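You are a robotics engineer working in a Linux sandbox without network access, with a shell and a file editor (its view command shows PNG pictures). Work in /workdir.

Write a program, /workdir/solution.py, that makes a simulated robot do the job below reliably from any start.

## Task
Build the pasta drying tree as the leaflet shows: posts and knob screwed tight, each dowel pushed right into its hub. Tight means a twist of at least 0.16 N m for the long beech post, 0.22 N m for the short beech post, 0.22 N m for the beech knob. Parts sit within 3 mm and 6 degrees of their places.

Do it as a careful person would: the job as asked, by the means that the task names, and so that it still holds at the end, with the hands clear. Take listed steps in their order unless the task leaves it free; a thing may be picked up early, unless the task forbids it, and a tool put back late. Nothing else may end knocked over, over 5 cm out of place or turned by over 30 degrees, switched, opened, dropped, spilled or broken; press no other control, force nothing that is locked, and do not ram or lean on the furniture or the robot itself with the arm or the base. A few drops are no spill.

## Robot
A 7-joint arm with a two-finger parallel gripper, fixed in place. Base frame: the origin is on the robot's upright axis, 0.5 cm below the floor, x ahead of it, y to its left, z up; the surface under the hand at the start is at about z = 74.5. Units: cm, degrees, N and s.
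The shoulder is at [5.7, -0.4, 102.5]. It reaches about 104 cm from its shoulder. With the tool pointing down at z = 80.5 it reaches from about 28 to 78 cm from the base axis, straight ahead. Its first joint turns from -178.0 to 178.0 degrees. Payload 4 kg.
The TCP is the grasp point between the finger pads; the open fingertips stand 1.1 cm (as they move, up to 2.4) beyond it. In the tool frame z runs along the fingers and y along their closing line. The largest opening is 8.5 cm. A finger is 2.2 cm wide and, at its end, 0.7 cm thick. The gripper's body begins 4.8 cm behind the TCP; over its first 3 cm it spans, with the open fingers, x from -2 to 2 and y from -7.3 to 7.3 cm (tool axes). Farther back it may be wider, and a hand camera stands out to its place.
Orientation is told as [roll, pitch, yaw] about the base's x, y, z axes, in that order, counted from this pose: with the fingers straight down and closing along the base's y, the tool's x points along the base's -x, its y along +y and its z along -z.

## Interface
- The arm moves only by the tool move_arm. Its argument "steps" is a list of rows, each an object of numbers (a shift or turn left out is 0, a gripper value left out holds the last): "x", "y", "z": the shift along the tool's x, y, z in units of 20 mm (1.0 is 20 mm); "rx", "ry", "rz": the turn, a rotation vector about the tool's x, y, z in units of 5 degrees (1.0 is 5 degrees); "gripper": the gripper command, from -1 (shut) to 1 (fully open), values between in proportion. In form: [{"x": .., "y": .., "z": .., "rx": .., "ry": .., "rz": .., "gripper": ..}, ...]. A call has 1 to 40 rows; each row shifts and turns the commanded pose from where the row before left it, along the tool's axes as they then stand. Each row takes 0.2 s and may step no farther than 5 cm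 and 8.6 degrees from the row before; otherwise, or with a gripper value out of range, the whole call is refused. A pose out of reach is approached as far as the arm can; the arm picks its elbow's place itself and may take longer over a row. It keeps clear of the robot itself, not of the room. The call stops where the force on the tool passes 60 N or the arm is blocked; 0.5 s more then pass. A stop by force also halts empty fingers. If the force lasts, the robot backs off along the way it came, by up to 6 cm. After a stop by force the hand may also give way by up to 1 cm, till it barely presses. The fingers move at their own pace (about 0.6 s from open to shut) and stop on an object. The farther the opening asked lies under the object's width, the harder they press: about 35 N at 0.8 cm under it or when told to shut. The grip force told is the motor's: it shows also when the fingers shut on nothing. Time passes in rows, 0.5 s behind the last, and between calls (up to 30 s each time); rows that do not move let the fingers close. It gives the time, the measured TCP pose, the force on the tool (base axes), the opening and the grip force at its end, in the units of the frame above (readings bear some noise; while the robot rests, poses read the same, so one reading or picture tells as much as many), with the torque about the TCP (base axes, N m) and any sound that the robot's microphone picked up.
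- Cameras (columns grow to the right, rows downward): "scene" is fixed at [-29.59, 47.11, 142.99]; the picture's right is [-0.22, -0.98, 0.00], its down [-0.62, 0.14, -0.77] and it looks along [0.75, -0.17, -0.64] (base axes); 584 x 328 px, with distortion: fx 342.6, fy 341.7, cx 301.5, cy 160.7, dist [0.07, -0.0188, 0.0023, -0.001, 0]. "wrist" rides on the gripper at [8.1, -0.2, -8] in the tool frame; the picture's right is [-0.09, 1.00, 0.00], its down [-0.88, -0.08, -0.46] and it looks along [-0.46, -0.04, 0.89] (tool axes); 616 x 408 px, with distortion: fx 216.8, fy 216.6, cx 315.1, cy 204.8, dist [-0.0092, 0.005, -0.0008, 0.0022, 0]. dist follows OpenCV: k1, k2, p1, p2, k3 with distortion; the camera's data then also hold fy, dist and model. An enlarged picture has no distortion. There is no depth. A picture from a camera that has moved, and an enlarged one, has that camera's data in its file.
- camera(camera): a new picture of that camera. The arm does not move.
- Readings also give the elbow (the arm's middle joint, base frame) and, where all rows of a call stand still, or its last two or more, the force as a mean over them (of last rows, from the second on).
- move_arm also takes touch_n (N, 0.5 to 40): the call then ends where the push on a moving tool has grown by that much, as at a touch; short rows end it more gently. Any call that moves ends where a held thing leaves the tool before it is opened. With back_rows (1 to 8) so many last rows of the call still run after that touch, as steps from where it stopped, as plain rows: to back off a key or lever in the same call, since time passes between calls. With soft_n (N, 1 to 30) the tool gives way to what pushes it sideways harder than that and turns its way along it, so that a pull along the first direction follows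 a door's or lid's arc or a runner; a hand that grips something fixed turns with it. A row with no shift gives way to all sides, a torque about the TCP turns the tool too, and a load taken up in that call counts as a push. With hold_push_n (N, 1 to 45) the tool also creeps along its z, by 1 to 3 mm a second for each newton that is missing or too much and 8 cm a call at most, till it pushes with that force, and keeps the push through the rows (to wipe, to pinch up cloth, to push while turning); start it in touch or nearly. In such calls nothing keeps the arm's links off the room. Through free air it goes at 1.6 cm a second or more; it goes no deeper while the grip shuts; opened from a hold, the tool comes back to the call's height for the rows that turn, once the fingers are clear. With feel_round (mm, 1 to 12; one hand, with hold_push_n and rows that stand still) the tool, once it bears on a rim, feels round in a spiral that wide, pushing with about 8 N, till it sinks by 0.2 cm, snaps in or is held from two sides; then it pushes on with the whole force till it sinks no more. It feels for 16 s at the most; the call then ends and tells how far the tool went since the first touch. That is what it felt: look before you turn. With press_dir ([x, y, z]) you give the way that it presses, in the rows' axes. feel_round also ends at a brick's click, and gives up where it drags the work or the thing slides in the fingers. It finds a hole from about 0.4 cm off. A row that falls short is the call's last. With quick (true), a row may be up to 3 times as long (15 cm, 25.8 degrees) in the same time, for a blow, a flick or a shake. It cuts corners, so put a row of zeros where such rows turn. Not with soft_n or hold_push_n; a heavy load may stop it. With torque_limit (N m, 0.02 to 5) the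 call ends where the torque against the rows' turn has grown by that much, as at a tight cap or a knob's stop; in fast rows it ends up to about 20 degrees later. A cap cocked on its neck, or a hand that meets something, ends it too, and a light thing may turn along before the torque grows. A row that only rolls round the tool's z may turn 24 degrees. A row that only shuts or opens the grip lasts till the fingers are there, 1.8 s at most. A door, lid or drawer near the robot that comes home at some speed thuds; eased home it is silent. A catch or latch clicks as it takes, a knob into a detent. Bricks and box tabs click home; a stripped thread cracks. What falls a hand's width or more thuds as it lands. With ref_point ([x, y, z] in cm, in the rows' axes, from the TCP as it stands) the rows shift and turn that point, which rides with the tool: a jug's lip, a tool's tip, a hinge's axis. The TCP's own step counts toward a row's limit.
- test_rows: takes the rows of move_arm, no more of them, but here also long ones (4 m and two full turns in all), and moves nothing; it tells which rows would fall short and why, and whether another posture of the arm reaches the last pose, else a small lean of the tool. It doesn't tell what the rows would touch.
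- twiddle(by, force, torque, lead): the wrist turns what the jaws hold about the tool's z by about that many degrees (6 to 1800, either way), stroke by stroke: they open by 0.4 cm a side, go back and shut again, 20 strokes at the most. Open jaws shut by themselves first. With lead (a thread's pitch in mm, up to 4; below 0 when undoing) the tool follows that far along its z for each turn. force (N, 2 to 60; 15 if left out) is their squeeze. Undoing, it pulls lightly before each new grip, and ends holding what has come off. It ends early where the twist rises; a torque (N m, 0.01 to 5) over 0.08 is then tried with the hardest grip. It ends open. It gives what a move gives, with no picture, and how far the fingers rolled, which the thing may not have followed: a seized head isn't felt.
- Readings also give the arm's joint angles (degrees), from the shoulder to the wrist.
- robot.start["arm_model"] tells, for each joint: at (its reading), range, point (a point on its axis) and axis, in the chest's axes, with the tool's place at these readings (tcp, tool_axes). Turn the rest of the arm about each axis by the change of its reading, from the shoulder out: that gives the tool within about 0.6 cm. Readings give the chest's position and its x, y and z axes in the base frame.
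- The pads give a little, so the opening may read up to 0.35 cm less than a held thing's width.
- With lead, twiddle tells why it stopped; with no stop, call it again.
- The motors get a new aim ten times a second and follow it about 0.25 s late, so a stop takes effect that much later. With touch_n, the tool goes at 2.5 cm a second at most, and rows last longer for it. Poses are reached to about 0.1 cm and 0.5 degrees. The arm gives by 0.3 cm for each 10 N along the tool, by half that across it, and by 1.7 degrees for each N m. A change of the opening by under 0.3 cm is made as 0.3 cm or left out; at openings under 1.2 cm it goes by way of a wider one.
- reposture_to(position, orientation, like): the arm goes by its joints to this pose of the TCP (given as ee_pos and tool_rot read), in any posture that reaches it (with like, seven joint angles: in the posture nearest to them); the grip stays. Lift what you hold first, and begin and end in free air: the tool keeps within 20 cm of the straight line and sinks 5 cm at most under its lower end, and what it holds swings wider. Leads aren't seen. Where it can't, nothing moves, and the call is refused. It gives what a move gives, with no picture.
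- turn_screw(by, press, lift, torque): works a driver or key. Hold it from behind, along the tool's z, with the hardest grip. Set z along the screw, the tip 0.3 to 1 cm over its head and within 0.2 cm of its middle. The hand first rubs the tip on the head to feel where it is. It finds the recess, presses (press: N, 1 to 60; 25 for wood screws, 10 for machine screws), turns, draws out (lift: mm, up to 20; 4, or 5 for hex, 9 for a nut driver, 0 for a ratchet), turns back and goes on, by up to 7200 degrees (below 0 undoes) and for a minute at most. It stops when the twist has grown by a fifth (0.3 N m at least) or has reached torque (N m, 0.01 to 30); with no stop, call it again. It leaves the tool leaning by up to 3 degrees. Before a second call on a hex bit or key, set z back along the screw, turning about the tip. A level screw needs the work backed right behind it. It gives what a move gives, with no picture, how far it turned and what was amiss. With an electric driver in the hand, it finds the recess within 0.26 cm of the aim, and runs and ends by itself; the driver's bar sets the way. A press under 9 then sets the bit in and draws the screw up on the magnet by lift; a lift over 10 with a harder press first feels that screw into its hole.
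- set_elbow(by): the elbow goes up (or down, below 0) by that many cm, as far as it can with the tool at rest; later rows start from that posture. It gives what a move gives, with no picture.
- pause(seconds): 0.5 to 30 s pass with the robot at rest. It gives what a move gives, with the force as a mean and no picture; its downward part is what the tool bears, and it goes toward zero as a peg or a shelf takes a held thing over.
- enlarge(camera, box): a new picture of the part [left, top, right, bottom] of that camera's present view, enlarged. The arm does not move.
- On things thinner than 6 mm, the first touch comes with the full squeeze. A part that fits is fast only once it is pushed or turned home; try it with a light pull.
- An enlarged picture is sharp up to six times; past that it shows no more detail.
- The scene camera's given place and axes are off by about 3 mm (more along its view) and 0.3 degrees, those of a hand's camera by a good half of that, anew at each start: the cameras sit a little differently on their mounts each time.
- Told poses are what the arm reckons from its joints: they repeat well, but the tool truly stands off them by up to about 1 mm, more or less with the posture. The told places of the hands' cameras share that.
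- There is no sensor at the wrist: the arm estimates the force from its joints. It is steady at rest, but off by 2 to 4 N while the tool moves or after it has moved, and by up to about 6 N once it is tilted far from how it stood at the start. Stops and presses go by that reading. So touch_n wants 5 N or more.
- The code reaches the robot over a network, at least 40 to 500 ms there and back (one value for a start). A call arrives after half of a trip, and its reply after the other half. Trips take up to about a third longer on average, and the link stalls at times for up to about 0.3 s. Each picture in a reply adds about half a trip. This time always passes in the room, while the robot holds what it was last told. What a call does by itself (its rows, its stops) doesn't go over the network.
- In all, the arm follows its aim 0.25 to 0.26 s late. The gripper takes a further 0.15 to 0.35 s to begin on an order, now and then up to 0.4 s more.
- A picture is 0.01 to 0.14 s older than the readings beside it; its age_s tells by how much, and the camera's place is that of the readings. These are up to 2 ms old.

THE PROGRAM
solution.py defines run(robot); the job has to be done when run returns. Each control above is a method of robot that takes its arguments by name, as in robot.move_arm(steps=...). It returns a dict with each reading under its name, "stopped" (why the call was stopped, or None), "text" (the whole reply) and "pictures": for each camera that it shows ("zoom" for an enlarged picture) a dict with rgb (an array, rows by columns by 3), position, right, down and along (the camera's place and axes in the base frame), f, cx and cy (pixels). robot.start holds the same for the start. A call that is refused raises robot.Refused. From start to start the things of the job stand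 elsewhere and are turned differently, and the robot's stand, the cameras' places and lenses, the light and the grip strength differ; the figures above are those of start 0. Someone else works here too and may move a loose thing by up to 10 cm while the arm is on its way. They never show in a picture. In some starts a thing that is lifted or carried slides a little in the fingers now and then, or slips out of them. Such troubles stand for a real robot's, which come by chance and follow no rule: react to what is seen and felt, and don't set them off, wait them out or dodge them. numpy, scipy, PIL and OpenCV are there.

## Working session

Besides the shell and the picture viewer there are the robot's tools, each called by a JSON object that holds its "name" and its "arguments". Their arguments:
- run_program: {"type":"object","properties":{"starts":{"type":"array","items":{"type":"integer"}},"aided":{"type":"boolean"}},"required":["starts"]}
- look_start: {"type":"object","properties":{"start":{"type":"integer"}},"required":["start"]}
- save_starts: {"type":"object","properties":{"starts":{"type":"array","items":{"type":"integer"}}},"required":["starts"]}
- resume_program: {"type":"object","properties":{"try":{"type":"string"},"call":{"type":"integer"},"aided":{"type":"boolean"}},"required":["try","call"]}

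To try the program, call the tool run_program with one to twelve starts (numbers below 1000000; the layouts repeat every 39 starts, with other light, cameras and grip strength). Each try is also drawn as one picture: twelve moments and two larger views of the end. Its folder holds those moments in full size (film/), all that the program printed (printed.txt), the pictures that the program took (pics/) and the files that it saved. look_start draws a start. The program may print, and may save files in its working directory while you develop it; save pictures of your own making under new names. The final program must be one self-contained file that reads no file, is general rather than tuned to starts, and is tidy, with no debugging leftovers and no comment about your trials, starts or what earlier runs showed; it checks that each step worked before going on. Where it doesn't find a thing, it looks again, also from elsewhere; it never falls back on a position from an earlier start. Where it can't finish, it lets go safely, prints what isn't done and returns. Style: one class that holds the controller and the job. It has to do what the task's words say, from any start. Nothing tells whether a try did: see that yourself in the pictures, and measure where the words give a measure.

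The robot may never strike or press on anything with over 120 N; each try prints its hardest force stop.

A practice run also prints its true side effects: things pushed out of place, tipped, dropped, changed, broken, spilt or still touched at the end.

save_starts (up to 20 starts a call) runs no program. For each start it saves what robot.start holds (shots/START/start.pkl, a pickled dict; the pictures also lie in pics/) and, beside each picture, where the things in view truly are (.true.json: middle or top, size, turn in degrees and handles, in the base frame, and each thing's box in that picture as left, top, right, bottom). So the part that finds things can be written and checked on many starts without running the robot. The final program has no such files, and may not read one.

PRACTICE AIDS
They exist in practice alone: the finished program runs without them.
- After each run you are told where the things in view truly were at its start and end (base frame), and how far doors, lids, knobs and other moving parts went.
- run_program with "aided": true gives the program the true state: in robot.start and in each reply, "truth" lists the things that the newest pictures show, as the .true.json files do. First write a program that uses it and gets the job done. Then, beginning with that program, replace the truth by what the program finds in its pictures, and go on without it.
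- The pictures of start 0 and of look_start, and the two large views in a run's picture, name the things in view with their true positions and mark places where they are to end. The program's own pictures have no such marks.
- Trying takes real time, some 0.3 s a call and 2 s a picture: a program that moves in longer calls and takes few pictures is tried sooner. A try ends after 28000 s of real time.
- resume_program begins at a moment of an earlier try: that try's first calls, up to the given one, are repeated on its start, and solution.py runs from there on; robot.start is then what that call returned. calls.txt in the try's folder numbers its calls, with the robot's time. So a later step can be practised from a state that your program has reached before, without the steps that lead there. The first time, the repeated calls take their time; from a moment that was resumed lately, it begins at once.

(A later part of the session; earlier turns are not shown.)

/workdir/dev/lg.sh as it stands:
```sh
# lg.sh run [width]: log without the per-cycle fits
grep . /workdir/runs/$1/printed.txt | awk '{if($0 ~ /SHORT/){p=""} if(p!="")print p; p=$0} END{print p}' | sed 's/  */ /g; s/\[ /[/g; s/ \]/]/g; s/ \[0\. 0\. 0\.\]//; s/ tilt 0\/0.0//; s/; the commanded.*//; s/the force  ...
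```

```bash
cd /workdir && sed -n 790,1150p dev/main.py
```

```text
    def release(self):
        """Lets go and draws the hand back."""
        self.held = None
        self.grip(self.opening + 2)
        self.back_off(7)

    def resting_places(self, part, lane=()):
        """Poses in which a part can be left on a free and handy patch of the table, off the base's lane."""
        length, radius, stud = self.size(part.kind)
        slender = length > 3 * radius
        extent = length / 2 + stud if slender else radius
        cells, span = self.ground.cells, norm((self.ground.cells - self.shoulder)[:, :2], axis=1)
        others = [other for other in [*self.tree, *self.loose, *self.racks, *lane] if other is not part]
        room = np.min([gaps(cells + height * Z, self.cylinders(others)).min(1) for height in (0, 14, 24)], 0)
        costs = (excess(extent + 4, room) + 2 * excess(extent + 3, self.ground.inland) + excess(np.abs(span - 49), 9)
                 + 0.02 * norm(cells - self.middle(part), axis=1))
        spot = cells[costs.argmin()]
        lying = [self.lying(part.kind, spot, heading, self.table) for heading in range(0, 360, 30)]
        standing = [shift([*spot[:2], self.table])]
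        return standing if part.pose[2, 2] > 0.9 else lying if slender else lying + standing

    def put_down(self, goals):
        hold = self.carrying(goals)
        self.travel(shift(4 * Z) @ hold.tool)
        self.glide(shift(-0.1 * Z) @ hold.tool, 0.4, touch_n=7)
        self.held.pose = hold.pose
        self.loose.append(self.held)
        self.release()

    def set_aside(self, part, lane=()):
        """Moves a part to a free and handy patch of the table."""
        grips = SHAPES[part.kind].grips
        grasps = [self.grasp(part.kind, *grip) for grip in [grips[0]] + [(grips[1][0], t) for t in (0, -12, 12, -24, 24)]]
        grasps += [Record(**{**vars(grasp), "pose": grasp.pose @ turn(Z, 180)}) for grasp in grasps]
        goals = self.resting_places(part, lane)
        plan = self.plan_move(part, grasps, goals)
        if not plan:
            raise RuntimeError(f"the {part.kind} is out of the hand's reach")
        self.take(part, plan)
        self.put_down(goals)

    def fetch(self, kind, goal):
        """Takes a part of this kind so that it can be brought to goal; it is laid anew first if need be."""
        grasps = [self.grasp(kind, *grip) for grip in SHAPES[kind].grips]
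        for last_chance in (False, True):
            parts = [part for part in self.loose if part.kind == kind]
            parts.sort(key=lambda part: norm(self.middle(part) - self.top(self.tree[0])))
            for part in parts:
                plan = self.plan_move(part, grasps, [goal])
                if plan:
                    return self.take(part, plan)
            if last_chance or not parts:
                raise RuntimeError(f"no {kind} is in sight and in reach")
            self.set_aside(parts[0])

    # ---------------------------------------------------------------- getting ready

    def unfold_arm(self):
        """Raises the hand over the table, with the elbow up and the wrist unwound."""
        goal = self.lookout(self.ahead)
        self.grip(WIDE_OPEN)
        self.follow(self.route(goal))
        self.command("set_elbow", by=20)
        if np.abs(self.angles - self.joints(goal)).max() > 45:
            orientation = Rotation.from_matrix((goal @ turn(Y, 180))[:3, :3]).as_euler("xyz", degrees=True)
            self.command("reposture_to", position=goal[:3, 3].tolist(), orientation=orientation.tolist(),
                         like=self.joints(goal).tolist())

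    def search_base(self):
        views = []
        for offset in (0, 20, -20, 40, -40):
            self.travel(self.lookout(self.ahead + offset))
            views.append(self.picture())
            base = self.find_base(self.chart(views), views, calibrate=True)
            if base:
                return base
        raise RuntimeError("the base is not in sight")

    def get_bearings(self):
        """Learns the light's tint, the parts' scale, the table's height and the camera's true place from the base."""
        self.unfold_arm()
        base = self.search_base()
        self.travel(self.above(self.top(base), 19))
        self.neutral = np.median(self.picture(self.top(base), 3).tint, (0, 1))
        views = []
        for height, spin in ((19, -90), (19, 90), (8, 90), (8, -90), (8, 0)):
            self.travel(self.above(self.top(base), height, spin))
            views.append(self.portrait(base))
            if self.fit(base, views, 1.5, [1, 1, 1, 0, 0, 0], calibrate=True) < 0.7:
                raise RuntimeError("the base is not where it was")
        self.grip(3)
        self.glide(self.above(self.top(base), 4))
        if self.glide(self.above(self.top(base), 0.8), 0.15, touch_n=7):
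            raise RuntimeError("the fingers did not feel the base")
        self.command("move_arm", steps=[{"z": 0}] * 6, hold_push_n=8)
        level = self.tool[2, 3] - fingertip(self.opening)
        self.back_off(6)
        self.grip(WIDE_OPEN)
        for _ in range(2):
            self.table = base.pose[2, 3] = level - self.size("base")[0]
            self.mount_error = np.eye(4)
            self.fit(base, views, 1.0, [1, 1, 0, 0, 0, 0], calibrate=True)
        self.tree = [base]
        self.ahead = bearing(self.top(base) - self.shoulder)
        self.survey()

    def choose_site(self):
        """Where the hand can get all round the tree, the base's lane to there, and the parts in that lane."""
        start, radius = self.middle(self.tree[0]), self.size("base")[1]
        sites = np.vstack([start, self.ground.cells[self.ground.inland > radius + 2]])
        sites[:, 2] = start[2]
        lanes = start + np.linspace(0, 1, 12)[:, None, None] * (sites - start)
        distance = norm(sites - start, axis=1)
        costs = excess(np.abs(norm((sites - self.shoulder)[:, :2], axis=1) - 44.5), 3.5) + 0.03 * distance + (distance > 0)
        costs += excess(22, gaps(sites, self.walls).min(1, initial=99))
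        blocking = []
        for part in self.loose:
            room = gaps(lanes, self.cylinders([part])).min(2) - radius
            blocking.append(room.min(0) < np.minimum(3.5 if "dowel" in part.kind else 2.2, room[0] - 0.1))
            costs += blocking[-1] * (100 if "dowel" in part.kind else 1.5)
            if "dowel" in part.kind:
                costs += 0.3 * excess(25, norm(sites - self.middle(part), axis=1))
        best = costs.argmin()
        lane = [new_part("base", shift([*spot[:2], self.table])) for spot in lanes[:, best]]
        return lane, [part for part, blocks in zip(self.loose, blocking) if blocks[best]]

    def place_base(self):
        """Slides the base by its stud to where the hand can get all round the tree."""
        if self.held:
            self.put_down(self.resting_places(self.held))
        base = self.tree[0]
        lane, in_the_way = self.choose_site()
        site = self.top(lane[-1])
        if norm(site - self.top(base)) < 1:
            return
        for part in in_the_way:
            self.set_aside(part, lane)
        height = fingertip(0.8) + 0.3
        spin = (bearing(site - self.top(base)) - bearing(self.top(base) - self.shoulder)) % 180 - 90
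        self.reach_round(base, Record(width=0.8, opening=3), self.above(self.top(base), height, spin))
        self.grip(0)
        if self.opening > 0.3:
            self.glide(shift(site - self.top(base)) @ self.aim, 0.5, touch_n=25)
        self.release()
        self.shift_tree(self.tool[:3, 3] - self.top(base))
        self.grip(WIDE_OPEN)
        self.look_at(base, 0.6)
        if norm(site - self.top(base)) > 2:
            raise RuntimeError("the base did not come along")

    # ---------------------------------------------------------------- the trunk

    def stack(self, kind):
        """Sets the next part of the trunk on its stud and, if it has a thread, screws it tight."""
        if not self.mounted(kind):
            if not self.held:
                self.fetch(kind, shift(self.top(self.tree[-1])))
            self.set_on_stud()
        part = self.tree[-1]
        self.travel(self.above(self.top(part), 8))
        self.grip(WIDE_OPEN)
        try:
            self.look_at(part, 0.3)
        except RuntimeError:
            self.tree.pop()
            raise
        if SHAPES[kind].thread:
            self.screw_tight(part)

    def set_on_stud(self):
        part, below = self.held, self.tree[-1]
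        stud = max(self.top(other)[2] + self.size(other.kind)[2] for other in self.tree) - self.top(below)[2]
        thread = SHAPES[part.kind].thread * self.scale
        hang = excess(apply(self.in_hand, self.balls(part.kind)[:, :3])[:, 2].max(), 0)
        self.travel(self.above(self.top(below), stud + hang + 5) @ shift([-5, 7, 0]))
        self.look_at(below, 0.3)
        seat = shift(self.top(below))
        self.travel(shift((stud + 2) * Z) @ self.carrying([seat]).tool)
        self.look_at_held()
        self.trim(self.aligned(self.tool, shift((stud + 0.6) * Z) @ seat))
        self.trim(self.aligned(self.tool, shift((stud + 0.4) * Z) @ seat))
        self.glide(self.aligned(self.aim, shift((thread - 0.4) * Z) @ seat), 0.15, touch_n=7)
        caught = seat[2, 3] + thread + 0.45
        if part.pose[2, 3] > caught:
            self.command("move_arm", steps=[{"z": 0}] * 3, hold_push_n=8, feel_round=4, press_dir=(-self.tool[2, :3]).tolist())
        if part.pose[2, 3] > caught + 0.1:
            self.glide(shift((stud + 2) * Z) @ self.aim, 0.5)
            raise RuntimeError(f"the {part.kind} did not go onto its stud")
        part.pose = shift(thread * Z) @ seat
        self.tree.append(part)
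        self.release()

    def screw_tight(self, part):
        """Turns a part from above till the wrist has met the tightening twist twice running."""
        grasp = self.grasp(part.kind, *SHAPES[part.kind].grips[0])
        self.reach_round(part, grasp, self.above(part.pose[:3, 3], grasp.pose[2, 3]))
        stops = 0
        for _ in range(8):
            reply = self.command("twiddle", by=900, force=20, torque=TIGHT, lead=THREAD_LEAD)
            stops = stops + 1 if "torque asked for" in str(reply["stopped"]) else 0
            if stops == 2:
                break
        self.release()
        if stops < 2:
            raise RuntimeError(f"the {part.kind} does not come tight")
        seat = self.top(self.tree[-2])
        part.pose = shift(seat)
        self.grip(WIDE_OPEN)
        self.look_at(part, 0.4)
        if part.pose[2, 3] > seat[2] + 0.3:
            raise RuntimeError(f"the {part.kind} has not come down onto its seat")

    # ---------------------------------------------------------------- the branches

    def face(self, hub, heading):
        """Looks at a hub through the open fingers from the side that heading points to."""
        self.travel(shift(self.middle(hub)) @ turn(Z, heading) @ shift([11, 0, 5.5]) @ turn(Y, 6) @ turn(X, 180))
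        self.grip(WIDE_OPEN)
        return self.portrait(hub)

    def find_holes(self, hub):
        """Measures a hub from three sides and finds which way its holes point."""
        count, (length, radius, _) = SHAPES[hub.kind].holes, self.size(hub.kind)
        views = [self.face(hub, bearing(hub.pose[:3, 3] - self.shoulder) + side) for side in (-90, 0, 90)]
        hub.holes = 0
        self.fit(hub, views, 1.0, [0.3, 0.3, 0.2, 0, 0, 0])
        angles = np.radians(np.arange(360))
        spokes = np.column_stack([np.cos(angles), np.sin(angles), 0 * angles]) @ hub.pose[:3, :3].T
        belt = self.middle(hub) + radius * spokes
        phase = 0
        for view in views:
            bare = ~np.isin(self.labels_at(view, belt[None])[0], (SHAPES[hub.kind].colour, HIDDEN))
            facing = (unit(self.eye(view) - belt) * spokes).sum(1) > 0.35
            phase += np.exp(1j * count * angles[bare & facing]).sum()
        hub.pose, hub.holes = hub.pose @ turn(Z, np.angle(phase, deg=True) / count), count
        if abs(phase) < 20 or self.fit(hub, views, 0.4, [0.1, 0.1, 0.1, 0, 0, 3]) < 0.6:
            hub.holes = 0
            raise RuntimeError(f"the holes of the {hub.kind} are not to be seen")

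    def check_branch(self, hub, hole):
        """Measures by how much the dowel in a hole stands short of home."""
        dowel = self.branches[hub.kind, hole]
        view = self.face(hub, bearing(self.socket(hub, hole)[:3, 2]))
        if self.fit(hub, [view], 0.8, [0.2, 0.2, 0.02, 0, 0, 0.5]) < 0.6:
            raise RuntimeError(f"the {hub.kind} is not where it was")
        dowel.pose = self.socket(hub, hole, 0.5)
        if self.fit(dowel, [self.picture(self.top(dowel), 2.5)], 1.2, [0, 0, 1, 1, 0, 0], dowel.pose) < 0.6:
            self.tree.remove(self.branches.pop((hub.kind, hole)))
            raise RuntimeError(f"the {dowel.kind} has not stayed in its hole")
        return apply(inv(self.socket(hub, hole)), dowel.pose[:3, 3])[2]

    def aim_dowel(self, hub, hole):
        """Brings the held dowel's tip before a hole and into line with it."""
        dowel, depth = self.held, HOLE_DEPTH * self.scale
        stand_off = self.socket(hub, hole, depth + 2.4)
        # Beside the hole the tip shows against the hub's plain colour.
        self.travel(self.carrying([stand_off @ shift([1.2, 1.55 * self.scale, 0])]).tool)
        self.look_at_held([self.picture(dowel.pose[:3, 3], 1.3), self.picture(self.top(dowel), 3)])
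        self.trim(self.aligned(self.tool, stand_off))
        if self.fit(hub, [self.picture(self.socket(hub, hole, depth)[:3, 3], 1.8)], 0.6, [0.1, 0.1, 0.02, 0, 0, 0.3]) < 0.6:
            raise RuntimeError(f"the {hub.kind} is not where it was")
        for gap in (0.5, 0.2):
            self.trim(self.aligned(self.tool, self.socket(hub, hole, depth + gap)))

    def shortfall(self, hub, hole):
        """By how much the held dowel, whose tip is in the hole, is short of home."""
        before = hub.pose
        offset = apply(inv(self.held.pose), self.socket(hub, hole)[:3, 3])
        view = self.picture(self.socket(hub, hole, HOLE_DEPTH * self.scale)[:3, 3], 1.8)
        hub.pose = shift(-self.held.pose[:3, :2] @ offset[:2]) @ before
        self.fit(hub, [view], 0.5, [0, 0.05, 0.3, 0, 0, 0], self.socket(hub, hole))
        bottom, hub.pose = self.socket(hub, hole)[:3, 3], before
        return -apply(inv(self.held.pose), bottom)[2]

    def twist_home(self, hub, hole):
        """Works the held dowel in while twisting it to and fro; a straight push would tip the tree."""
        dowel, depth = self.held, HOLE_DEPTH * self.scale
        self.glide(self.aligned(self.aim, self.socket(hub, hole, depth - 0.3)), 0.2)
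        short, lean = depth, 0
        for _ in range(12):
            share = np.linspace(0, 1, 17)[1:]
            feed = min(0.45, max(short + 0.2, 0.25)) - max(lean, 0)
            twist = np.interp(share, [0, 0.25, 0.75, 1], [0, 24, -24, 0])
            start = self.aim
            if not self.follow(start @ self.in_hand @ shift(np.outer(-feed * share, Z)) @ turn(Z, twist) @ inv(self.in_hand)):
                self.glide(start, 0.3)
            before, short = short, self.shortfall(hub, hole)
            lean = short - apply(inv(self.socket(hub, hole)), dowel.pose[:3, 3])[2]
            if before - short < 0.04 and lean > 0.1:
                break
        if short > depth - 0.6:
            self.glide(self.aligned(self.aim, self.socket(hub, hole, depth + 2)), 0.3)
            raise RuntimeError(f"the {dowel.kind} did not enter its hole")
        self.glide(shift(excess(lean, 0.05) * dowel.pose[:3, 2]) @ self.aim, 0.1)
        if dowel not in self.tree:
            self.tree.append(dowel)
        self.branches[hub.kind, hole] = dowel
        self.release()

    def add_branch(self, kind, hub_kind, rank):
        """Fills one hole of a hub; the holes nearest to and farthest from the arm get the handiest dowels."""
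        hub = self.mounted(hub_kind)
        if not hub.holes:
            self.find_holes(hub)
            hub.order = sorted(range(hub.holes), key=lambda hole: -abs(
                self.socket(hub, hole)[:3, 2] @ (hub.pose[:3, 3] - self.shoulder)))
        hole = hub.order[rank]
        if (hub_kind, hole) not in self.branches:
            if not self.held:
                self.fetch(kind, self.socket(hub, hole, 1.0))
            self.aim_dowel(hub, hole)
            self.twist_home(hub, hole)
        if self.check_branch(hub, hole) > 0.2:
            raise RuntimeError(f"the {kind} is not right in")

    # ---------------------------------------------------------------- the job

    def recover(self, attempt):
        """Gets the hand clear after a mishap and takes stock anew."""
        if not self.held:
            self.grip(max(self.opening, 2.4))
        self.back_off(5)
        if not self.held:
            self.grip(WIDE_OPEN)
        if self.tree:
            self.survey(offset=(0, 10, -10)[attempt % 3])
        if self.held and attempt % 2 == 0:
            self.put_down(self.resting_places(self.held))

    def persist(self, step, *arguments):
        for attempt in range(ATTEMPTS):
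            try:
                if attempt:
                    self.recover(attempt)
                step(*arguments)
                return True
            except (RuntimeError, self.robot.Refused) as trouble:
                print(f"Trouble: {trouble}.")
        return False

    def withdraw(self):
        if self.held:
            self.put_down(self.resting_places(self.held))
        self.travel(self.lookout(self.ahead))

    def build(self):
        steps = [("find the parts", self.get_bearings), ("place the base", self.place_base)]
        steps += [(f"mount the {kind}", self.stack, kind) for kind in TRUNK]
        steps += [(f"push in {kind} {rank + 1}", self.add_branch, kind, hub, rank)
                  for kind, hub in BRANCHES for rank in range(SHAPES[hub].holes)]
        while steps and self.persist(*steps[0][1:]):
            steps.pop(0)
        self.persist(self.withdraw)
        print("Not done: " + ", ".join(step[0] for step in steps) + "." if steps else "The tree is built.")


def run(robot):
    TreeBuilder(robot).build()
```

```bash
cd /workdir && cat dev/harness.py dev/mk.py dev/sm.py; ls runs | tail -20
```

```text
# ======================= development harness =======================
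import pickle, time, base64, zlib, traceback
np.set_printoptions(precision=2, suppress=True, linewidth=220)
class Spy:
    def __init__(s, robot):
        s._r = robot; s.start = robot.start; s.Refused = robot.Refused; s.n = 0; s.truth = []; s.clock = 0; s.last = robot.start
    def __getattr__(s, name):
        def call(**kw):
            s.n += 1
            r = getattr(s._r, name)(**kw)
            if r.get('truth'): s.truth = r['truth']
            s.clock = r.get('clock', s.clock)
            if 'ee_pos' in r: s.last = r
            if name == 'set_elbow': return r
            if name not in ('move_arm', 'enlarge', 'camera') or r.get('stopped') or 'out of reach' in r['text'] or 'heard' in r['text'] or 'hold_push_n' in kw:
                extra = [l[:150] for l in r['text'].split('\n') if any(w in l for w in ('heard', 'rolled', 'reach', 'stopped', 'felt', 'strokes'))]
                print(f'   #{s.n} t{s.clock:.0f} {name}', np.array(r['ee_pos']), 'F', np.round(r['contact_force']), 'q', np.round(r['joint angles']).astype(int), extra)
            return r
        return call
class Dev(TreeBuilder):
    quiet = False; shots = 0
    def say(s, *a): print(f'   #{s.robot.n} t{s.robot.clock:.0f}', *a)
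    def terr(s, p):
        L, _, stud = s.size(p.kind); c = apply(p.pose, (L + stud) / 2 * Z)
        ts = [t for t in s.robot.truth if t['name'].replace('beech ', '').replace('marble ', '') == p.kind]
        if not ts: return ''
        t = min(ts, key=lambda t: norm(c - t['centre'])); o = 'ERR %s tilt %s/%.1f' % (c - t['centre'], t['tilt'], np.degrees(np.arccos(np.clip(p.pose[2, 2], -1, 1))))
        if p.holes: n = 360 / p.holes; o += ' yaw %.1f' % ((bearing(p.pose[:3, 0]) - t['yaw'] + n / 2) % n - n / 2)
        if p.kind == 'base': o += ' S %.3f/%.3f' % (s.scale, t['size'][0] / 17)
        return o
    def draw(s, v, parts):
        im = v.rgb[..., ::-1].clip(0, 255).astype(np.uint8).copy()
        for p in parts:
            e = s.edges(p, v, .15)
            for (x, y), f, n in zip(s.project(v, e.points), e.found, e.seen):
                if 0 <= x < im.shape[1] - 1 and 0 <= y < im.shape[0] - 1:
                    cv2.circle(im, (int(x + .5), int(y + .5)), int(e.pixel < .04), (255, 255, 0) if f else (0, 0, 255) if n else (255, 0, 255), -1)
        return im
    def pad(s, im):
        k = min(616 / im.shape[1], 400 / im.shape[0]); im = cv2.resize(im, (int(im.shape[1] * k), int(im.shape[0] * k)), interpolation=cv2.INTER_AREA)
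        return cv2.copyMakeBorder(im, 0, 400 - im.shape[0], 0, 616 - im.shape[1], 0)
    def fit(s, part, views, reach, slack, basis=None, calibrate=False):
        before = part.pose
        if not s.quiet and KEEP:
            s.fits.append(dict(n=s.robot.n, kind=part.kind, pose=before, holes=part.holes, views=[v.id for v in views], args=(reach, slack, basis, calibrate), state=s.state(), truth=s.robot.truth))
        m = super().fit(part, views, reach, slack, basis, calibrate)
        if not s.quiet:
            B = np.eye(3) if basis is None else basis[:3, :3]
            s.say('fit', part.kind, '%.2f' % m, 'd', (part.pose - before)[:3, 3] @ B, (turning(part.pose @ inv(before)) @ B).round(1), s.terr(part))
            cv2.imwrite('o%03d_%s.jpg' % (s.robot.n, part.kind.replace(' ', '')), np.hstack([s.pad(s.draw(v, [part])) for v in views[-2:]]))
        return m
    def view(s, picture):
        v = super().view(picture); v.id = s.robot.n
        if KEEP: s.pics[v.id] = ({**picture, 'rgb': cv2.imencode('.jpg', picture['rgb'][..., ::-1], [1, 97, cv2.IMWRITE_JPEG_SAMPLING_FACTOR, cv2.IMWRITE_JPEG_SAMPLING_FACTOR_444])[1]}, s.opening)
        return v
    def find_parts(s, chart, views):
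        s.quiet = True; f = super().find_parts(chart, views); s.quiet = False
        if KEEP: s.fits.append(dict(n=s.robot.n, kind='survey', views=[v.id for v in views], state=s.state(), truth=s.robot.truth))
        s.say('survey', len(f), 'missing', {k: s.missing(k, f + s.tree + [s.held] * bool(s.held)) for k in SHAPES if s.missing(k, f + s.tree + [s.held] * bool(s.held))})
        cv2.imwrite('o%03d_survey.jpg' % s.robot.n, np.hstack([s.draw(v, f + s.tree)[:400] for v in views]))
        return f
    def route(s, goal):
        t = time.time(); r = super().route(goal)
        if time.time() - t > 3: s.say('slow route %.0fs' % (time.time() - t))
        return r
    def travel(s, goal):
        super().travel(goal); d = inv(s.within_reach(goal)) @ s.tool
        if VERBOSE or norm(d[:3, 3]) > .4: s.say('at', s.tool[:3, 3].round(1), 'off', d[:3, 3], turning(d).round(1), 'q', s.angles.round().astype(int), s.joints(s.tool).round().astype(int))
    def trim(s, goal):
        super().trim(goal); d = inv(goal) @ s.tool
        if VERBOSE or norm(d[:3, 3]) > .1: s.say('trim off', d[:3, 3], turning(d).round(1))
    def plan_move(s, part, grasps, goals):
        p = super().plan_move(part, grasps, goals)
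        s.say('plan', part.kind, s.middle(part).round(1), p and ('cost %.2f' % p.cost, [g is p.grasp for g in grasps].index(True), s.joints(p.tool).round().astype(int).tolist()))
        return p
    def take(s, part, plan):
        super().take(part, plan); s.say('took', part.kind, s.opening, '%.2f' % plan.grasp.width, s.robot.last['gripper_force'])
    def shortfall(s, hub, hole):
        v = super().shortfall(hub, hole)
        s.say('SHORT %.2f' % v, 'pos', apply(inv(s.socket(hub, hole)), s.held.pose[:3, 3]), 'F', (s.robot.last['contact_force'] @ s.socket(hub, hole)[:3, :3]).round(1), s.tgap(hub, s.held)); return v
    def tgap(s, hub, d):
        h = [t for t in s.robot.truth if t['name'] == hub.kind]; ds = [t for t in s.robot.truth if t['name'] == d.kind]
        if not (h and ds): return ''
        t = min(ds, key=lambda t: norm(s.middle(d) - t['centre']))
        return 'true %.2f' % (norm(np.subtract(t['centre'], h[0]['centre'])) - s.size(d.kind)[0] / 2 - (2.94 - HOLE_DEPTH) * s.scale)
    def check_branch(s, hub, hole):
        v = super().check_branch(hub, hole); s.say('GAP %.2f' % v, s.tgap(hub, s.branches[hub.kind, hole])); return v
    def release(s):
        if s.held and s.held in s.tree and 'dowel' not in s.held.kind: s.say('SET', s.held.kind, (s.tool @ s.in_hand - s.held.pose)[:3, 3], 'F', s.robot.last['contact_force'])
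        super().release()
    def state(s):
        return zlib.compress(pickle.dumps({k: v for k, v in vars(s).items() if k not in ('robot', 'lens', 'fits', 'pics', 'ground', 'done')}))
    def persist(s, step, *a):
        name = '_'.join([step.__name__, *map(str, a)]).replace(' ', '')
        if name in s.done: return True
        if s.done and s.done[-1] == STOP: raise KeyboardInterrupt
        print('==', name, 'call', s.robot.n, 't %.0f real %.0f' % (s.robot.clock, time.time() - T0))
        ok = super().persist(step, *a)
        if ok:
            s.done.append(name)
            open('state_%s_%d.b64' % (name, s.robot.n), 'wb').write(base64.b64encode(zlib.compress(pickle.dumps((s.state(), s.ground, s.done, {**s.lens, 'rgb': s.lens['rgb'] * 0}, s.robot.n)))))
        return ok
def run(robot):
    global T0
    T0 = time.time(); spy = Spy(robot)
    if STATE:
        b = Dev.__new__(Dev); st, b.ground, b.done, b.lens, spy.n = pickle.loads(zlib.decompress(base64.b64decode(STATE)))
        vars(b).update(pickle.loads(zlib.decompress(st))); b.robot = spy
    else:
        b = Dev(spy); b.done = []
    b.fits = []; b.pics = {}
    try: (globals().get('custom') or Dev.build)(b)
    except KeyboardInterrupt: pass
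    except Exception: print('CRASH', traceback.format_exc()[-1200:])
    if KEEP: pickle.dump((b.fits, b.pics, b.lens), open('log.pkl', 'wb'))
    print('END calls', spy.n, 't %.0f real %.0f' % (spy.clock, time.time() - T0), 'mount', b.mount_error[:3, 3], turning(b.mount_error), b.neutral)
    print('\n' * 2600)
import sys
# mk.py [state=file] [stop=name] [v=1] [extra=file]
o=dict(a.split('=') for a in sys.argv[1:])
s=open('/workdir/dev/main.py').read()+open('/workdir/dev/harness.py').read()
s+='STATE=%r\nSTOP=%r\nVERBOSE=%s\nKEEP=1\n'%(open(o['state']).read() if 'state' in o else None,o.get('stop'),o.get('v',0))
if 'extra' in o: s+=open(o['extra']).read()
compile(s,'s','exec');open('/workdir/solution.py','w').write(s)
import sys,re
# compact summary of runs
for run in sys.argv[1:]:
    print('--',run);o=''
    for l in open('/workdir/runs/%s/printed.txt'%run):
        l=re.sub(' +',' ',l.strip()).replace('[ ','[')
        if l.startswith('=='): 
            if o: print(o)
            w=l.split();o=w[1].replace('add_branch_','').replace('stack_','').replace('dowel_greenhub_','').replace('dowel_redhub_','')+'@'+w[3]
        elif 'SHORT' in l: w=l.split();o+=' '+w[3].replace('0.','.')
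        elif 'GAP' in l: o+=' '+l[l.index('GAP'):]
        elif ' SET ' in l: o+=' '+l[l.index('['):l.index(']')+1]
        elif 'rolled' in l: o+=' r'+re.search(r'rolled: (-?\d+)',l)[1]+('!' if 'asked' in l else '')
        elif ' plan ' in l: m=re.search(r"cost ([\d.]+)', (\d+)",l);o+=' g%s/%s'%(m[2],m[1]) if m else ' noplan'
        elif 'survey' in l: o+=' <'+l.split(' ',2)[2].replace(' missing {}','')+'>'
        elif l.startswith(('Trouble','CRASH','Not done','The tree')): o+=' **'+l[:90].replace('Trouble: ','')+'@'+last
        elif l.startswith('END'): o+=' '+l[:l.index('mount')]
        elif 'heard' in l or 'limit at' in l or 'left the' in l or 'out of reach' in l or 'blocked' in l or 'slow' in l: o+=' {'+l.split()[0]+' '+l[l.rfind('[')+2:][:60]+'}'
        elif 'fit base' in l and 'bearings' in o and '[0. 0. 0.] ERR' in l and re.search(r' -?0\. ?\] \[0',l) and 'S ' not in o: o+=' '+l[l.index('ERR'):].replace('tilt 0/0.0 ','')
        if l.startswith('#'): last=l.split()[0][1:]
    print(o)
019_start18
019_start2
019_start24
019_start3
019_start30
019_start33
019_start4
019_start47
019_start7
020_start5
021_start0
021_start24
021_start3
021_start4
022_start24
022_start3
022_start30
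022_start4
023_start24
024_start24
```

```bash
cd /workdir && python dev/mk.py
```

```text
(no output)
```

{"name": "run_program", "arguments": {"starts": [1,3,7,12], "aided": true}}

```text
start 1: the program ran to its end; ended at 1181 s after 401 calls; force stops 0; side effects: none; picture: runs/025_start1/film.png
truly, at the start (base frame, cm): marble base middle [36.4, 47.6, 76.7], turned 155.0 degrees; green hub middle [16.5, 51.2, 76.4], turned -58.0 degrees; short dowel middle [1.5, 73.3, 77.0], turned -3.0 degrees; short dowel middle [4.8, 73.1, 77.0], turned -3.0 degrees; short dowel middle [8.1, 72.9, 77.0], turned -3.0 degrees; short dowel middle [11.4, 72.7, 77.0], turned -3.0 degrees; short dowel middle [14.7, 72.5, 77.0], turned -3.0 degrees; red hub middle [40.3, 29.8, 76.4], turned -15.0 degrees; long dowel middle [59.3, 35.8, 77.0], turned -38.0 degrees; long dowel middle [61.8, 33.8, 77.0], turned -38.0 degrees; long dowel middle [64.6, 31.7, 77.0], turned -38.0 degrees; long dowel middle [67.2, 29.6, 77.0], turned -38.0 degrees; long dowel middle [69.8, 27.6, 77.0], turned -38.0 degrees; long dowel middle [72.4, 25.5, 77.0], turned -38.0 degrees; long beech post middle [49.3, 60.9, 76.8], turned -156.0 degrees; short beech post middle [26.0, 63.3, 76.8], turned -134.0 degrees
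truly, at the end (base frame, cm): marble base middle [30.1, 42.0, 76.7], turned 143.0 degrees; green hub middle [30.1, 41.9, 91.6], turned -79.0 degrees; short dowel middle [1.5, 73.3, 77.0], turned -3.0 degrees; short dowel middle [37.5, 41.0, 91.5], turned 83.0 degrees; short dowel middle [31.4, 34.9, 91.6], turned 10.0 degrees; short dowel middle [23.9, 38.5, 91.6], turned -62.0 degrees; short dowel middle [33.1, 48.4, 91.7], turned 156.0 degrees; red hub middle [30.1, 42.0, 102.3], turned 8.0 degrees; long dowel middle [59.3, 35.8, 77.0], turned -38.0 degrees; long dowel middle [61.8, 33.8, 77.0], turned -38.0 degrees; long dowel middle [64.6, 31.7, 77.0], turned -38.0 degrees; long dowel middle [67.2, 29.6, 77.0], turned -38.0 degrees; long dowel middle [69.8, 27.6, 77.0], turned -38.0 degrees; long dowel middle [72.4, 25.5, 77.0], turned -38.0 degrees; long beech post middle [30.1, 42.0, 85.7], turned -159.0 degrees; short beech post middle [30.1, 42.0, 98.9], turned 166.0 degrees

start 3: the program ran to its end; ended at 1602 s after 599 calls; force stops 0; side effects: none; picture: runs/025_start3/film.png
truly, at the start (base frame, cm): marble base middle [42.5, 5.3, 75.8], turned 177.0 degrees; green hub middle [41.6, -15.7, 75.4], turned -101.0 degrees; short dowel middle [51.2, 44.9, 76.1], turned -88.0 degrees; short dowel middle [51.3, 41.6, 76.1], turned -88.0 degrees; short dowel middle [51.5, 38.3, 76.1], turned -88.0 degrees; short dowel middle [51.6, 35.0, 76.1], turned -88.0 degrees; short dowel middle [51.7, 31.6, 76.1], turned -88.0 degrees; red hub middle [44.9, 18.7, 75.4], turned -86.0 degrees; long dowel middle [55.6, -25.9, 76.1], turned -112.0 degrees; long dowel middle [54.4, -28.9, 76.1], turned -112.0 degrees; long dowel middle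 [53.1, -32.0, 76.1], turned -112.0 degrees; long dowel middle [51.9, -35.1, 76.1], turned -112.0 degrees; long dowel middle [50.6, -38.1, 76.1], turned -112.0 degrees; long dowel middle [49.4, -41.2, 76.1], turned -112.0 degrees; long beech post middle [54.4, 18.7, 75.8], turned -81.0 degrees; short beech post middle [53.8, -10.1, 75.8], turned 26.0 degrees
truly, at the end (base frame, cm): marble base middle [45.8, 4.2, 75.8], turned -179.0 degrees; green hub middle [45.8, 4.3, 90.7], turned -70.0 degrees; short dowel middle [48.2, -2.5, 90.7], turned -160.0 degrees; short dowel middle [47.9, 11.1, 90.6], turned -17.0 degrees; short dowel middle [39.9, 8.3, 90.5], turned 56.0 degrees; short dowel middle [40.2, -0.1, 90.6], turned 128.0 degrees; short dowel middle [53.0, 4.5, 90.7], turned -88.0 degrees; red hub middle [45.8, 4.2, 101.3], turned -136.0 degrees; long dowel middle [55.1, 1.4, 101.3], turned -107.0 degrees; long dowel middle [36.5, 7.1, 101.4], turned 72.0 degrees; long dowel middle [53.0, 10.8, 101.4], turned -47.0 degrees; long dowel middle [38.0, -3.0, 101.3], turned 132.0 degrees; long dowel middle [50.6, -38.0, 76.1], turned -112.0 degrees; long dowel middle [49.4, -41.1, 76.1], turned -112.0 degrees; long beech post middle [45.8, 4.2, 84.7], turned -155.0 degrees; short beech post middle [45.8, 4.2, 98.0], turned -19.0 degrees

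start 7: the program ran to its end; ended at 93 s after 47 calls; force stops 0; side effects: none; picture: runs/025_start7/film.png
truly, at the start (base frame, cm): marble base middle [47.6, 1.3, 74.9], turned -100.0 degrees; green hub middle [41.3, -16.7, 74.6], turned 63.0 degrees; short dowel middle [46.5, 33.9, 75.2], turned -66.0 degrees; short dowel middle [47.7, 31.1, 75.2], turned -66.0 degrees; short dowel middle [49.0, 28.2, 75.2], turned -66.0 degrees; short dowel middle [50.3, 25.4, 75.2], turned -66.0 degrees; short dowel middle [51.6, 22.5, 75.2], turned -66.0 degrees; red hub middle [44.4, 13.9, 74.6], turned 110.0 degrees; long dowel middle [61.7, -29.4, 75.2], turned -60.0 degrees; long dowel middle [63.2, -32.1, 75.2], turned -60.0 degrees; long dowel middle [64.8, -34.8, 75.2], turned -60.0 degrees; long dowel middle [66.3, -37.5, 75.2], turned -60.0 degrees; long dowel middle [67.9, -40.2, 75.2], turned -60.0 degrees; long dowel middle [69.4, -42.9, 75.2], turned -60.0 degrees; long beech post middle [50.1, -16.9, 75.0], turned -132.0 degrees; short beech post middle [66.2, -2.9, 74.9], turned -52.0 degrees
truly, at the end (base frame, cm): marble base middle [47.6, 1.3, 74.9], turned -100.0 degrees; green hub middle [41.3, -16.7, 74.6], turned 63.0 degrees; short dowel middle [46.5, 33.9, 75.2], turned -66.0 degrees; short dowel middle [47.7, 31.1, 75.2], turned -66.0 degrees; short dowel middle [49.0, 28.2, 75.2], turned -66.0 degrees; short dowel middle [50.3, 25.4, 75.2], turned -66.0 degrees; short dowel middle [51.6, 22.5, 75.2], turned -66.0 degrees; red hub middle [44.4, 13.9, 74.6], turned 110.0 degrees; long dowel middle [61.7, -29.4, 75.2], turned -60.0 degrees; long dowel middle [63.2, -32.1, 75.2], turned -60.0 degrees; long dowel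 middle [64.8, -34.8, 75.2], turned -60.0 degrees; long dowel middle [66.3, -37.5, 75.2], turned -60.0 degrees; long dowel middle [67.9, -40.2, 75.2], turned -60.0 degrees; long dowel middle [69.4, -42.9, 75.2], turned -60.0 degrees; long beech post middle [50.1, -16.9, 75.0], turned -132.0 degrees; short beech post middle [66.2, -2.9, 74.9], turned -52.0 degrees

start 12: the program ran to its end; ended at 1268 s after 437 calls; force stops 0; side effects: none; picture: runs/025_start12/film.png
truly, at the start (base frame, cm): marble base middle [51.5, 36.5, 75.0], turned -44.0 degrees; green hub middle [54.6, 9.8, 74.7], turned 8.0 degrees; short dowel middle [24.9, 55.4, 75.3], turned -64.0 degrees; short dowel middle [26.3, 52.5, 75.3], turned -64.0 degrees; short dowel middle [27.7, 49.6, 75.3], turned -64.0 degrees; short dowel middle [29.1, 46.7, 75.3], turned -64.0 degrees; short dowel middle [30.5, 43.8, 75.3], turned -64.0 degrees; red hub middle [40.6, 13.3, 74.7], turned 140.0 degrees; long dowel middle [75.0, 17.3, 75.3], turned -78.0 degrees; long dowel middle [75.7, 13.9, 75.3], turned -78.0 degrees; long dowel middle [76.3, 10.9, 75.3], turned -78.0 degrees; long dowel middle [77.0, 7.6, 75.3], turned -78.0 degrees; long dowel middle [77.7, 4.4, 75.3], turned -78.0 degrees; long dowel middle [78.4, 1.2, 75.3], turned -78.0 degrees; long beech post middle [41.6, 54.1, 75.1], turned 158.0 degrees; short beech post middle [48.4, 19.6, 75.0], turned 164.0 degrees
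truly, at the end (base frame, cm): marble base middle [48.4, 54.5, 75.0], turned -43.0 degrees; green hub middle [48.4, 54.5, 89.5], turned 105.0 degrees; short dowel middle [45.9, 37.6, 75.3], turned 180.0 degrees; short dowel middle [55.6, 20.9, 73.9], turned -60.0 degrees; short dowel middle [63.0, 3.0, 73.9], turned -90.0 degrees; short dowel middle [45.8, 48.0, 89.4], turned 158.0 degrees; short dowel middle [54.2, 58.4, 89.4], turned -56.0 degrees; red hub middle [48.4, 54.5, 99.9], turned 146.0 degrees; long dowel middle [75.0, 17.3, 75.3], turned -78.0 degrees; long dowel middle [75.7, 13.9, 75.3], turned -78.0 degrees; long dowel middle [76.3, 10.9, 75.3], turned -78.0 degrees; long dowel middle [77.0, 7.6, 75.3], turned -78.0 degrees; long dowel middle [77.7, 4.4, 75.3], turned -78.0 degrees; long dowel middle [78.4, 1.2, 75.3], turned -78.0 degrees; long beech post middle [48.4, 54.5, 83.7], turned -109.0 degrees; short beech post middle [48.4, 54.5, 96.6], turned -36.0 degrees
```

```bash
cd /workdir && python dev/sm.py 025_start1 025_start3 025_start7 025_start12 | cut -c1-700
```

```text
-- 025_start1
get_bearings@0 ERR [-0.06 -0.04 0.03] S 1.042/1.035 <survey 16>
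place_base@29 g0/0.03
longpost@53 g1/0.38 [0.06 0.02 0.01] r900 r326! r1!
greenhub@86 g0/0.05 [0.12 -0.01 0.15]
shortpost@107 g1/0.34 [0.13 -0.06 -0.07] r900 r326! r1!
redhub@140 g0/0.05 **the red hub is not where it was.@147 <survey 13> g0/0.05 [0.05 -0.03 0.19]
knob@174 g0/0.03 [0.11 -0.04 -0.17] r890 r710 r296! r1!
short0@207 g0/0.51 1.34 .92 .55 .18 .01 -.06 -.07 GAP -0.10 true 0.02
short1@251 g0/0.62 1.44 1.18 .84 .58 .35 -.03 -.03 GAP -0.02 true -0.02
short2@289 g0/0.65 1.39 1.08 .74 .40 .09 .05 GAP -0.04 true 0.04
short3@325 g0/0.51 1.56 1.36 1.17 1.01 .83 .83 GAP 0.34 true 0.27 **the short dowel is not right in.@360 <survey 7> GAP 0.32 true 0.27 **the short dowel is not right in.@370 <survey 7> GAP 0.34 true 0.27 **the short dowel is not right in.@380 <survey 7> GAP 0.32 true 0.27 **the short dowel is not right in.@390 <survey 7> GAP 0.34 true 0.27 **the short dowel is not right in.@400
withdraw@400 **Not done: push in short dowel 4, push in short dowel 5, push in long dowel 1, push in long@400 END calls 401 t 1181 real 993 
-- 025_start3
get_bearings@0 ERR [0.05 -0.05 -0.02] S 1.033/1.035 <survey 16>
place_base@31
longpost@42 g1/0.35 [0.04 -0.04 -0.04] r900 r259! r1!
greenhub@74 g0/0.07 {#82 stopped in row 7: the held thing left the tool; the commande} **the green hub slipped out of the fingers.@82 <survey 15> g0/0.07 [-0. -0.01 0.21]
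shortpost@111 g1/0.31 [0.06 0.06 -0.13] r900 r284! r0!
redhub@143 g0/0.06 [0.03 0.08 0.16]
knob@164 g1/0.31 [-0.04 0.04 0.06] r880 r720 r720 r244! r1!
short0@197 g0/0.23 1.35 .99 .62 .28 .01 .09 GAP -0.03 true 0.09
short1@242 g0/0.40 1.45 1.20 .94 .80 .66 .48 .24 .15 .13 GAP 0.04 true 0.05
short2@284 g0/0.35 1.09 .70 .40 .01 .03 .22 GAP 0.16 true -0.01
short3@320 g0/0.29 1.37 1.20 1.00 .96 .87 .79 .73 .68 .52 .45 .26 .33 GAP 0.08 true -0.03
short4@368 g0/0.14 1.25 1.03 .69 .42 .11 .07 GAP 0.00 true 0.06
long0@404 g0/0.27 1.28 .94 .65 .35 .31 .49 GAP 0.02 true 0.08
long1@445 g0/0.44 1.18 .77 .29 .09 -.12 -.06 GAP 0.03 true 0.02
long2@481 g0/0.27 1.31 .99 .76 .48 .32 .16 .06 -.04 .01 GAP -0.01 true 0.07
long3@524 g0/0.39 1.37 1.26 1.22 GAP 0.88 true 0.92 **the long dowel is not right in.@554 <survey 2> GAP 0.89 true 0.92 **the long dowel is not right in.@565 <survey 2> GAP 0.90 true 0.92 **the long dowel is not right in.@577 <survey 2> GAP 0.87 true 0.92 **the long dowel is not right in.@587 <survey 2> GAP 0.89 true 0.92 **the long dowel is not right in.@597
withdraw@597 **Not done: push in long dowel 4, push in long dowel 5, push in long dowel 6.@597 END calls 599 t 1602 real 1603 
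-- 025_start7
get_bearings@0 ERR [45.78 -25.11 1.28] S 0.988/0.976 **the base is not where it was.@10 **the base is not where it was.@19 **the base is not where it was.@28 **the base is not where it was.@37 **the base is not where it was.@46
withdraw@46 **Not done: find the parts, place the base, mount the long post, mount the green hub, mount @46 END calls 47 t 92 real 48 
-- 025_start12
get_bearings@0 ERR [0.46 -0.45 1.15] S 0.969/1.012 <survey 15 missing {'long post': 1}>
place_base@29
longpost@40 **no long post is in sight and in reach.@40 <survey 16> g1/0.33 [0.04 0.08 -0.13] r900 r30! r1!
greenhub@80 g0/0.10 [0.05 -0.02 0.18]
shortpost@100 g1/0.58 **the short post is not where it was.@102 <survey 14> noplan g1/0.91 g1/0.34 [0.06 0. -0.22] r900 r30! r2!
redhub@157 g0/0.12 [-0.03 0.02 0.1 ]
knob@177 g0/0.07 [0.05 0.09 -0. ] r900 r740 r720 r21! r1!
short0@211 g0/0.28 1.22 .70 .26 -.09 -.08 GAP -0.09 true 0.10
short1@250 g0/0.40 1.33 1.04 .80 .62 .51 .23 .11 -.00 .01 GAP 0.05 true -0.04
short2@291 g0/0.39 1.69 1.44 1.38 1.30 1.26 **the short dowel did not enter its hole.@318 <survey 8> {#327 heard: thud']} **the short dowel sits badly in the fingers.@329 <survey 8> g0/0.35 {#358 out of reach, approached as far as the arm can: row 4 (row 4} 1.64 {#361 out of reach, approached as far as the arm can: row 4 (row 4} 1.88 **the short dowel did not enter its hole.@363 <survey 8> {#381 out of reach, approached as far as the arm can: row 4 (row 4} 1.65 {#384 out of reach, approached as far as the arm can: row 4 (row 4} 1.93 **the short dowel did not enter its hole.@386 <survey 8> g0/0.15 {#416 out of reach, approached as far as the arm can: row 4 (row 4} 1.61 {#419 out of reach, app
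withdraw@431 **Not done: push in short dowel 3, push in short dowel 4, push in short dowel 5, push in lon@434 END calls 437 t 1268 real 1169 
```

```bash
cd /workdir && sh dev/lg.sh 025_start12 200 | sed -n 1,40p; echo; sh dev/lg.sh 025_start7 200 | sed -n 1,16p
```

```text
== get_bearings call 0 t 0 real 0
 #4 t8 fit base 0.91 d [-0.14 0.34 0.] ERR [0.46 -0.45 1.15] S 0.969/1.012
 #8 t16 fit base 1.00 d [0.02 0.15 -0.06] ERR [0.48 -0.3 1.08] S 0.963/1.012
 #10 t22 fit base 1.00 d [-0.46 0.32 -1.21] ERR [0.02 0.02 -0.07] S 1.003/1.012
 #13 t26 fit base 0.98 d [-0.01 -0.01 -0.17] ERR [0. 0.02 -0.22] S 1.009/1.012
 #15 t33 fit base 0.99 d [0.01 0.01 -0.01] ERR [0.01 0.03 -0.23] S 1.009/1.012
 #17 t37 fit base 0.99 d [-0. -0. 0.01] ERR [0.01 0.02 -0.22] S 1.009/1.012
 #20 t44 move_arm [51.45 36.56 77.84] F [-1. 1. 0.] q [42 53 6 75 -6 52 4] ["stopped in row 16: touch
 #21 t46 move_arm [51.46 36.56 77.84] F [-4. -1. 8.] q [42 53 6 75 -6 52 4] []
 #23 t50 fit base 0.98 d [0. 0. 0.] ERR [0.01 0.03 0.04] S 1.006/1.012
 #23 t50 fit base 0.98 d [-0. 0. 0.] ERR [0.01 0.03 0.04] S 1.006/1.012
 #24 t54 at [28.9 48.8 113.8] off [-0.24 -0.08 0.45] [-0.1 -0.1 0.1] q [63 18 -3 70 1 74 -1] [65 18 0 70 0 74 0]
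 #29 t59 fit base 0.95 d [0.02 0.12 0.] ERR [0.1 0.01 0.04] S 1.006/1.012
 #29 t59 survey 15 missing {'long post': 1}
== place_base call 29 t 59 real 40
 #31 t70 fit base 1.00 d [0.01 -0. -0.01] ERR [0.02 0.02 0.03] S 1.006/1.012
 #33 t74 trim off [-0.08 -0.01 0.11] [-0.1 0. -0.1]
 #40 t89 fit base 1.00 d [0. 0.28 -0.01] ERR [0.07 -0.01 0.03] S 1.006/1.012
== stack_longpost call 40 t 89 real 58
Trouble: no long post is in sight and in reach.
 #47 t99 fit base 0.97 d [0.08 -0.39 0.] ERR [0.17 -0.1 0.04] S 1.006/1.012
 #47 t99 survey 16 missing {}
 #47 t99 plan long post [43.5 53.3 75.2] ('cost 0.33', 1, [70, 64, 0, 61, 36, 61, 68])
 #49 t110 fit long post 0.96 d [-0.06 0.04 0.02] [-0.1 -0.1 0.1] ERR [0.09 -0.02 0.02] tilt 91/91.1
 #53 t118 fit long post 0.95 d [0. -0.03 0.] [0. 0. -0.] ERR [0.09 -0.05 0.02] tilt 91/91.1
 #55 t121 took long post 2.61 2.61 41.0
 #57 t127 fit base 0.92 d [-0.07 -0.02 -0.01] ERR [0. -0.03 0.01] S 1.006/1.012
 #59 t134 fit long post 0.79 d [0.04 -0.01 -0.01] [-0. 0.2 -0.1] ERR [0.04 0.07 -0.04] tilt 0/0.2
 #62 t140 SET long post [0.04 0.08 -0.13] F [4.0, 4.4, 4.3]
 #68 t156 fit long post 0.94 d [0.02 0. -0.03] ERR [0.02 -0.02 0.09]
 #70 t157 fit long post 0.94 d [-0.02 0.01 -0.02] ERR [0. -0.02 0.07]
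 #74 t229 twiddle [47.93 25.6 87.83] F [0. 1. 0.] q [57 39 43 92 -30 61 -154] ['fingers rolled: 900.0', 'strokes: 6']
 #75 t253 twiddle [47.95 25.6 87.84] F [2. 2. -0.] q [36 35 8 91 -7 55 -31] ['fingers rolled: 30.0', 'strokes: 3', 'stopped: the twist at the wrist rose to the torque asked for']
 #76 t265 twiddle [47.93 25.6 87.83] F [0. 2. -0.] q [37 34 10 92 -8 55 -36] ['fingers rolled: 1.0', 'strokes: 2', 'stopped: the twist at the wrist rose to the torque asked for']
 #80 t270 fit long post 0.97 d [-0.02 0.02 -0.01] ERR [-0.02 -0. 0.01]
== stack_greenhub call 80 t 270 real 168
 #80 t270 plan green hub [54.7 9.7 74.8] ('cost 0.10', 0, [11, 47, 0, 96, 0, 37, -76])
 #82 t273 fit green hub 0.96 d [-0.12 0.17 0.02] ERR [0.03 0.04 0.08]
 #86 t280 fit green hub 0.98 d [0.03 -0.03 -0.01] ERR [0.06 0.01 0.07]
 #88 t284 took green hub 5.91 5.91 40.7

== get_bearings call 0 t 0 real 0
 #4 t7 fit base 0.42 d [0.17 -0.58 0.07] ERR [31.58 21.88 1.33] S 0.982/0.976
 #4 t7 fit base 0.30 d [0.25 0.03 0.02] ERR [31.66 -11.11 1.31] S 0.991/0.976
 #4 t7 fit base 0.32 d [-0.31 0.46 -0.2] ERR [27.5 6.72 1.11] S 1.003/0.976
 #4 t7 fit base 0.34 d [0.28 0.12 -0.] ERR [45.78 -25.11 1.28] S 0.988/0.976
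 #6 t10 fit base 0.45 d [0.32 -0.89 0.16] ERR [31.42 21.88 1.41] S 0.973/0.976
 #10 t19 fit base 0.44 d [1.27 -0.21 -0.03] ERR [32.69 21.67 1.36] S 0.960/0.976
Trouble: the base is not where it was.
 #15 t28 fit base 0.46 d [0.18 -0.52 0.06] ERR [31.89 22.24 1.26] S 0.942/0.976
 #19 t36 fit base 0.44 d [0.76 -0.62 0.2] ERR [32.64 21.62 1.49] S 0.957/0.976
Trouble: the base is not where it was.
 #24 t45 fit base 0.51 d [0.15 -0.71 0.09] ERR [31.55 21.75 1.29] S 0.943/0.976
 #28 t53 fit base 0.44 d [1.09 -0.08 0.27] ERR [32.65 21.67 1.57] S 0.949/0.976
Trouble: the base is not where it was.
 #33 t62 fit base 0.52 d [0.22 -0.74 0.09] ERR [31.62 21.73 1.28] S 0.931/0.976
 #37 t70 fit base 0.43 d [1. -0.06 0.36] ERR [32.63 21.66 1.66] S 0.944/0.976
```

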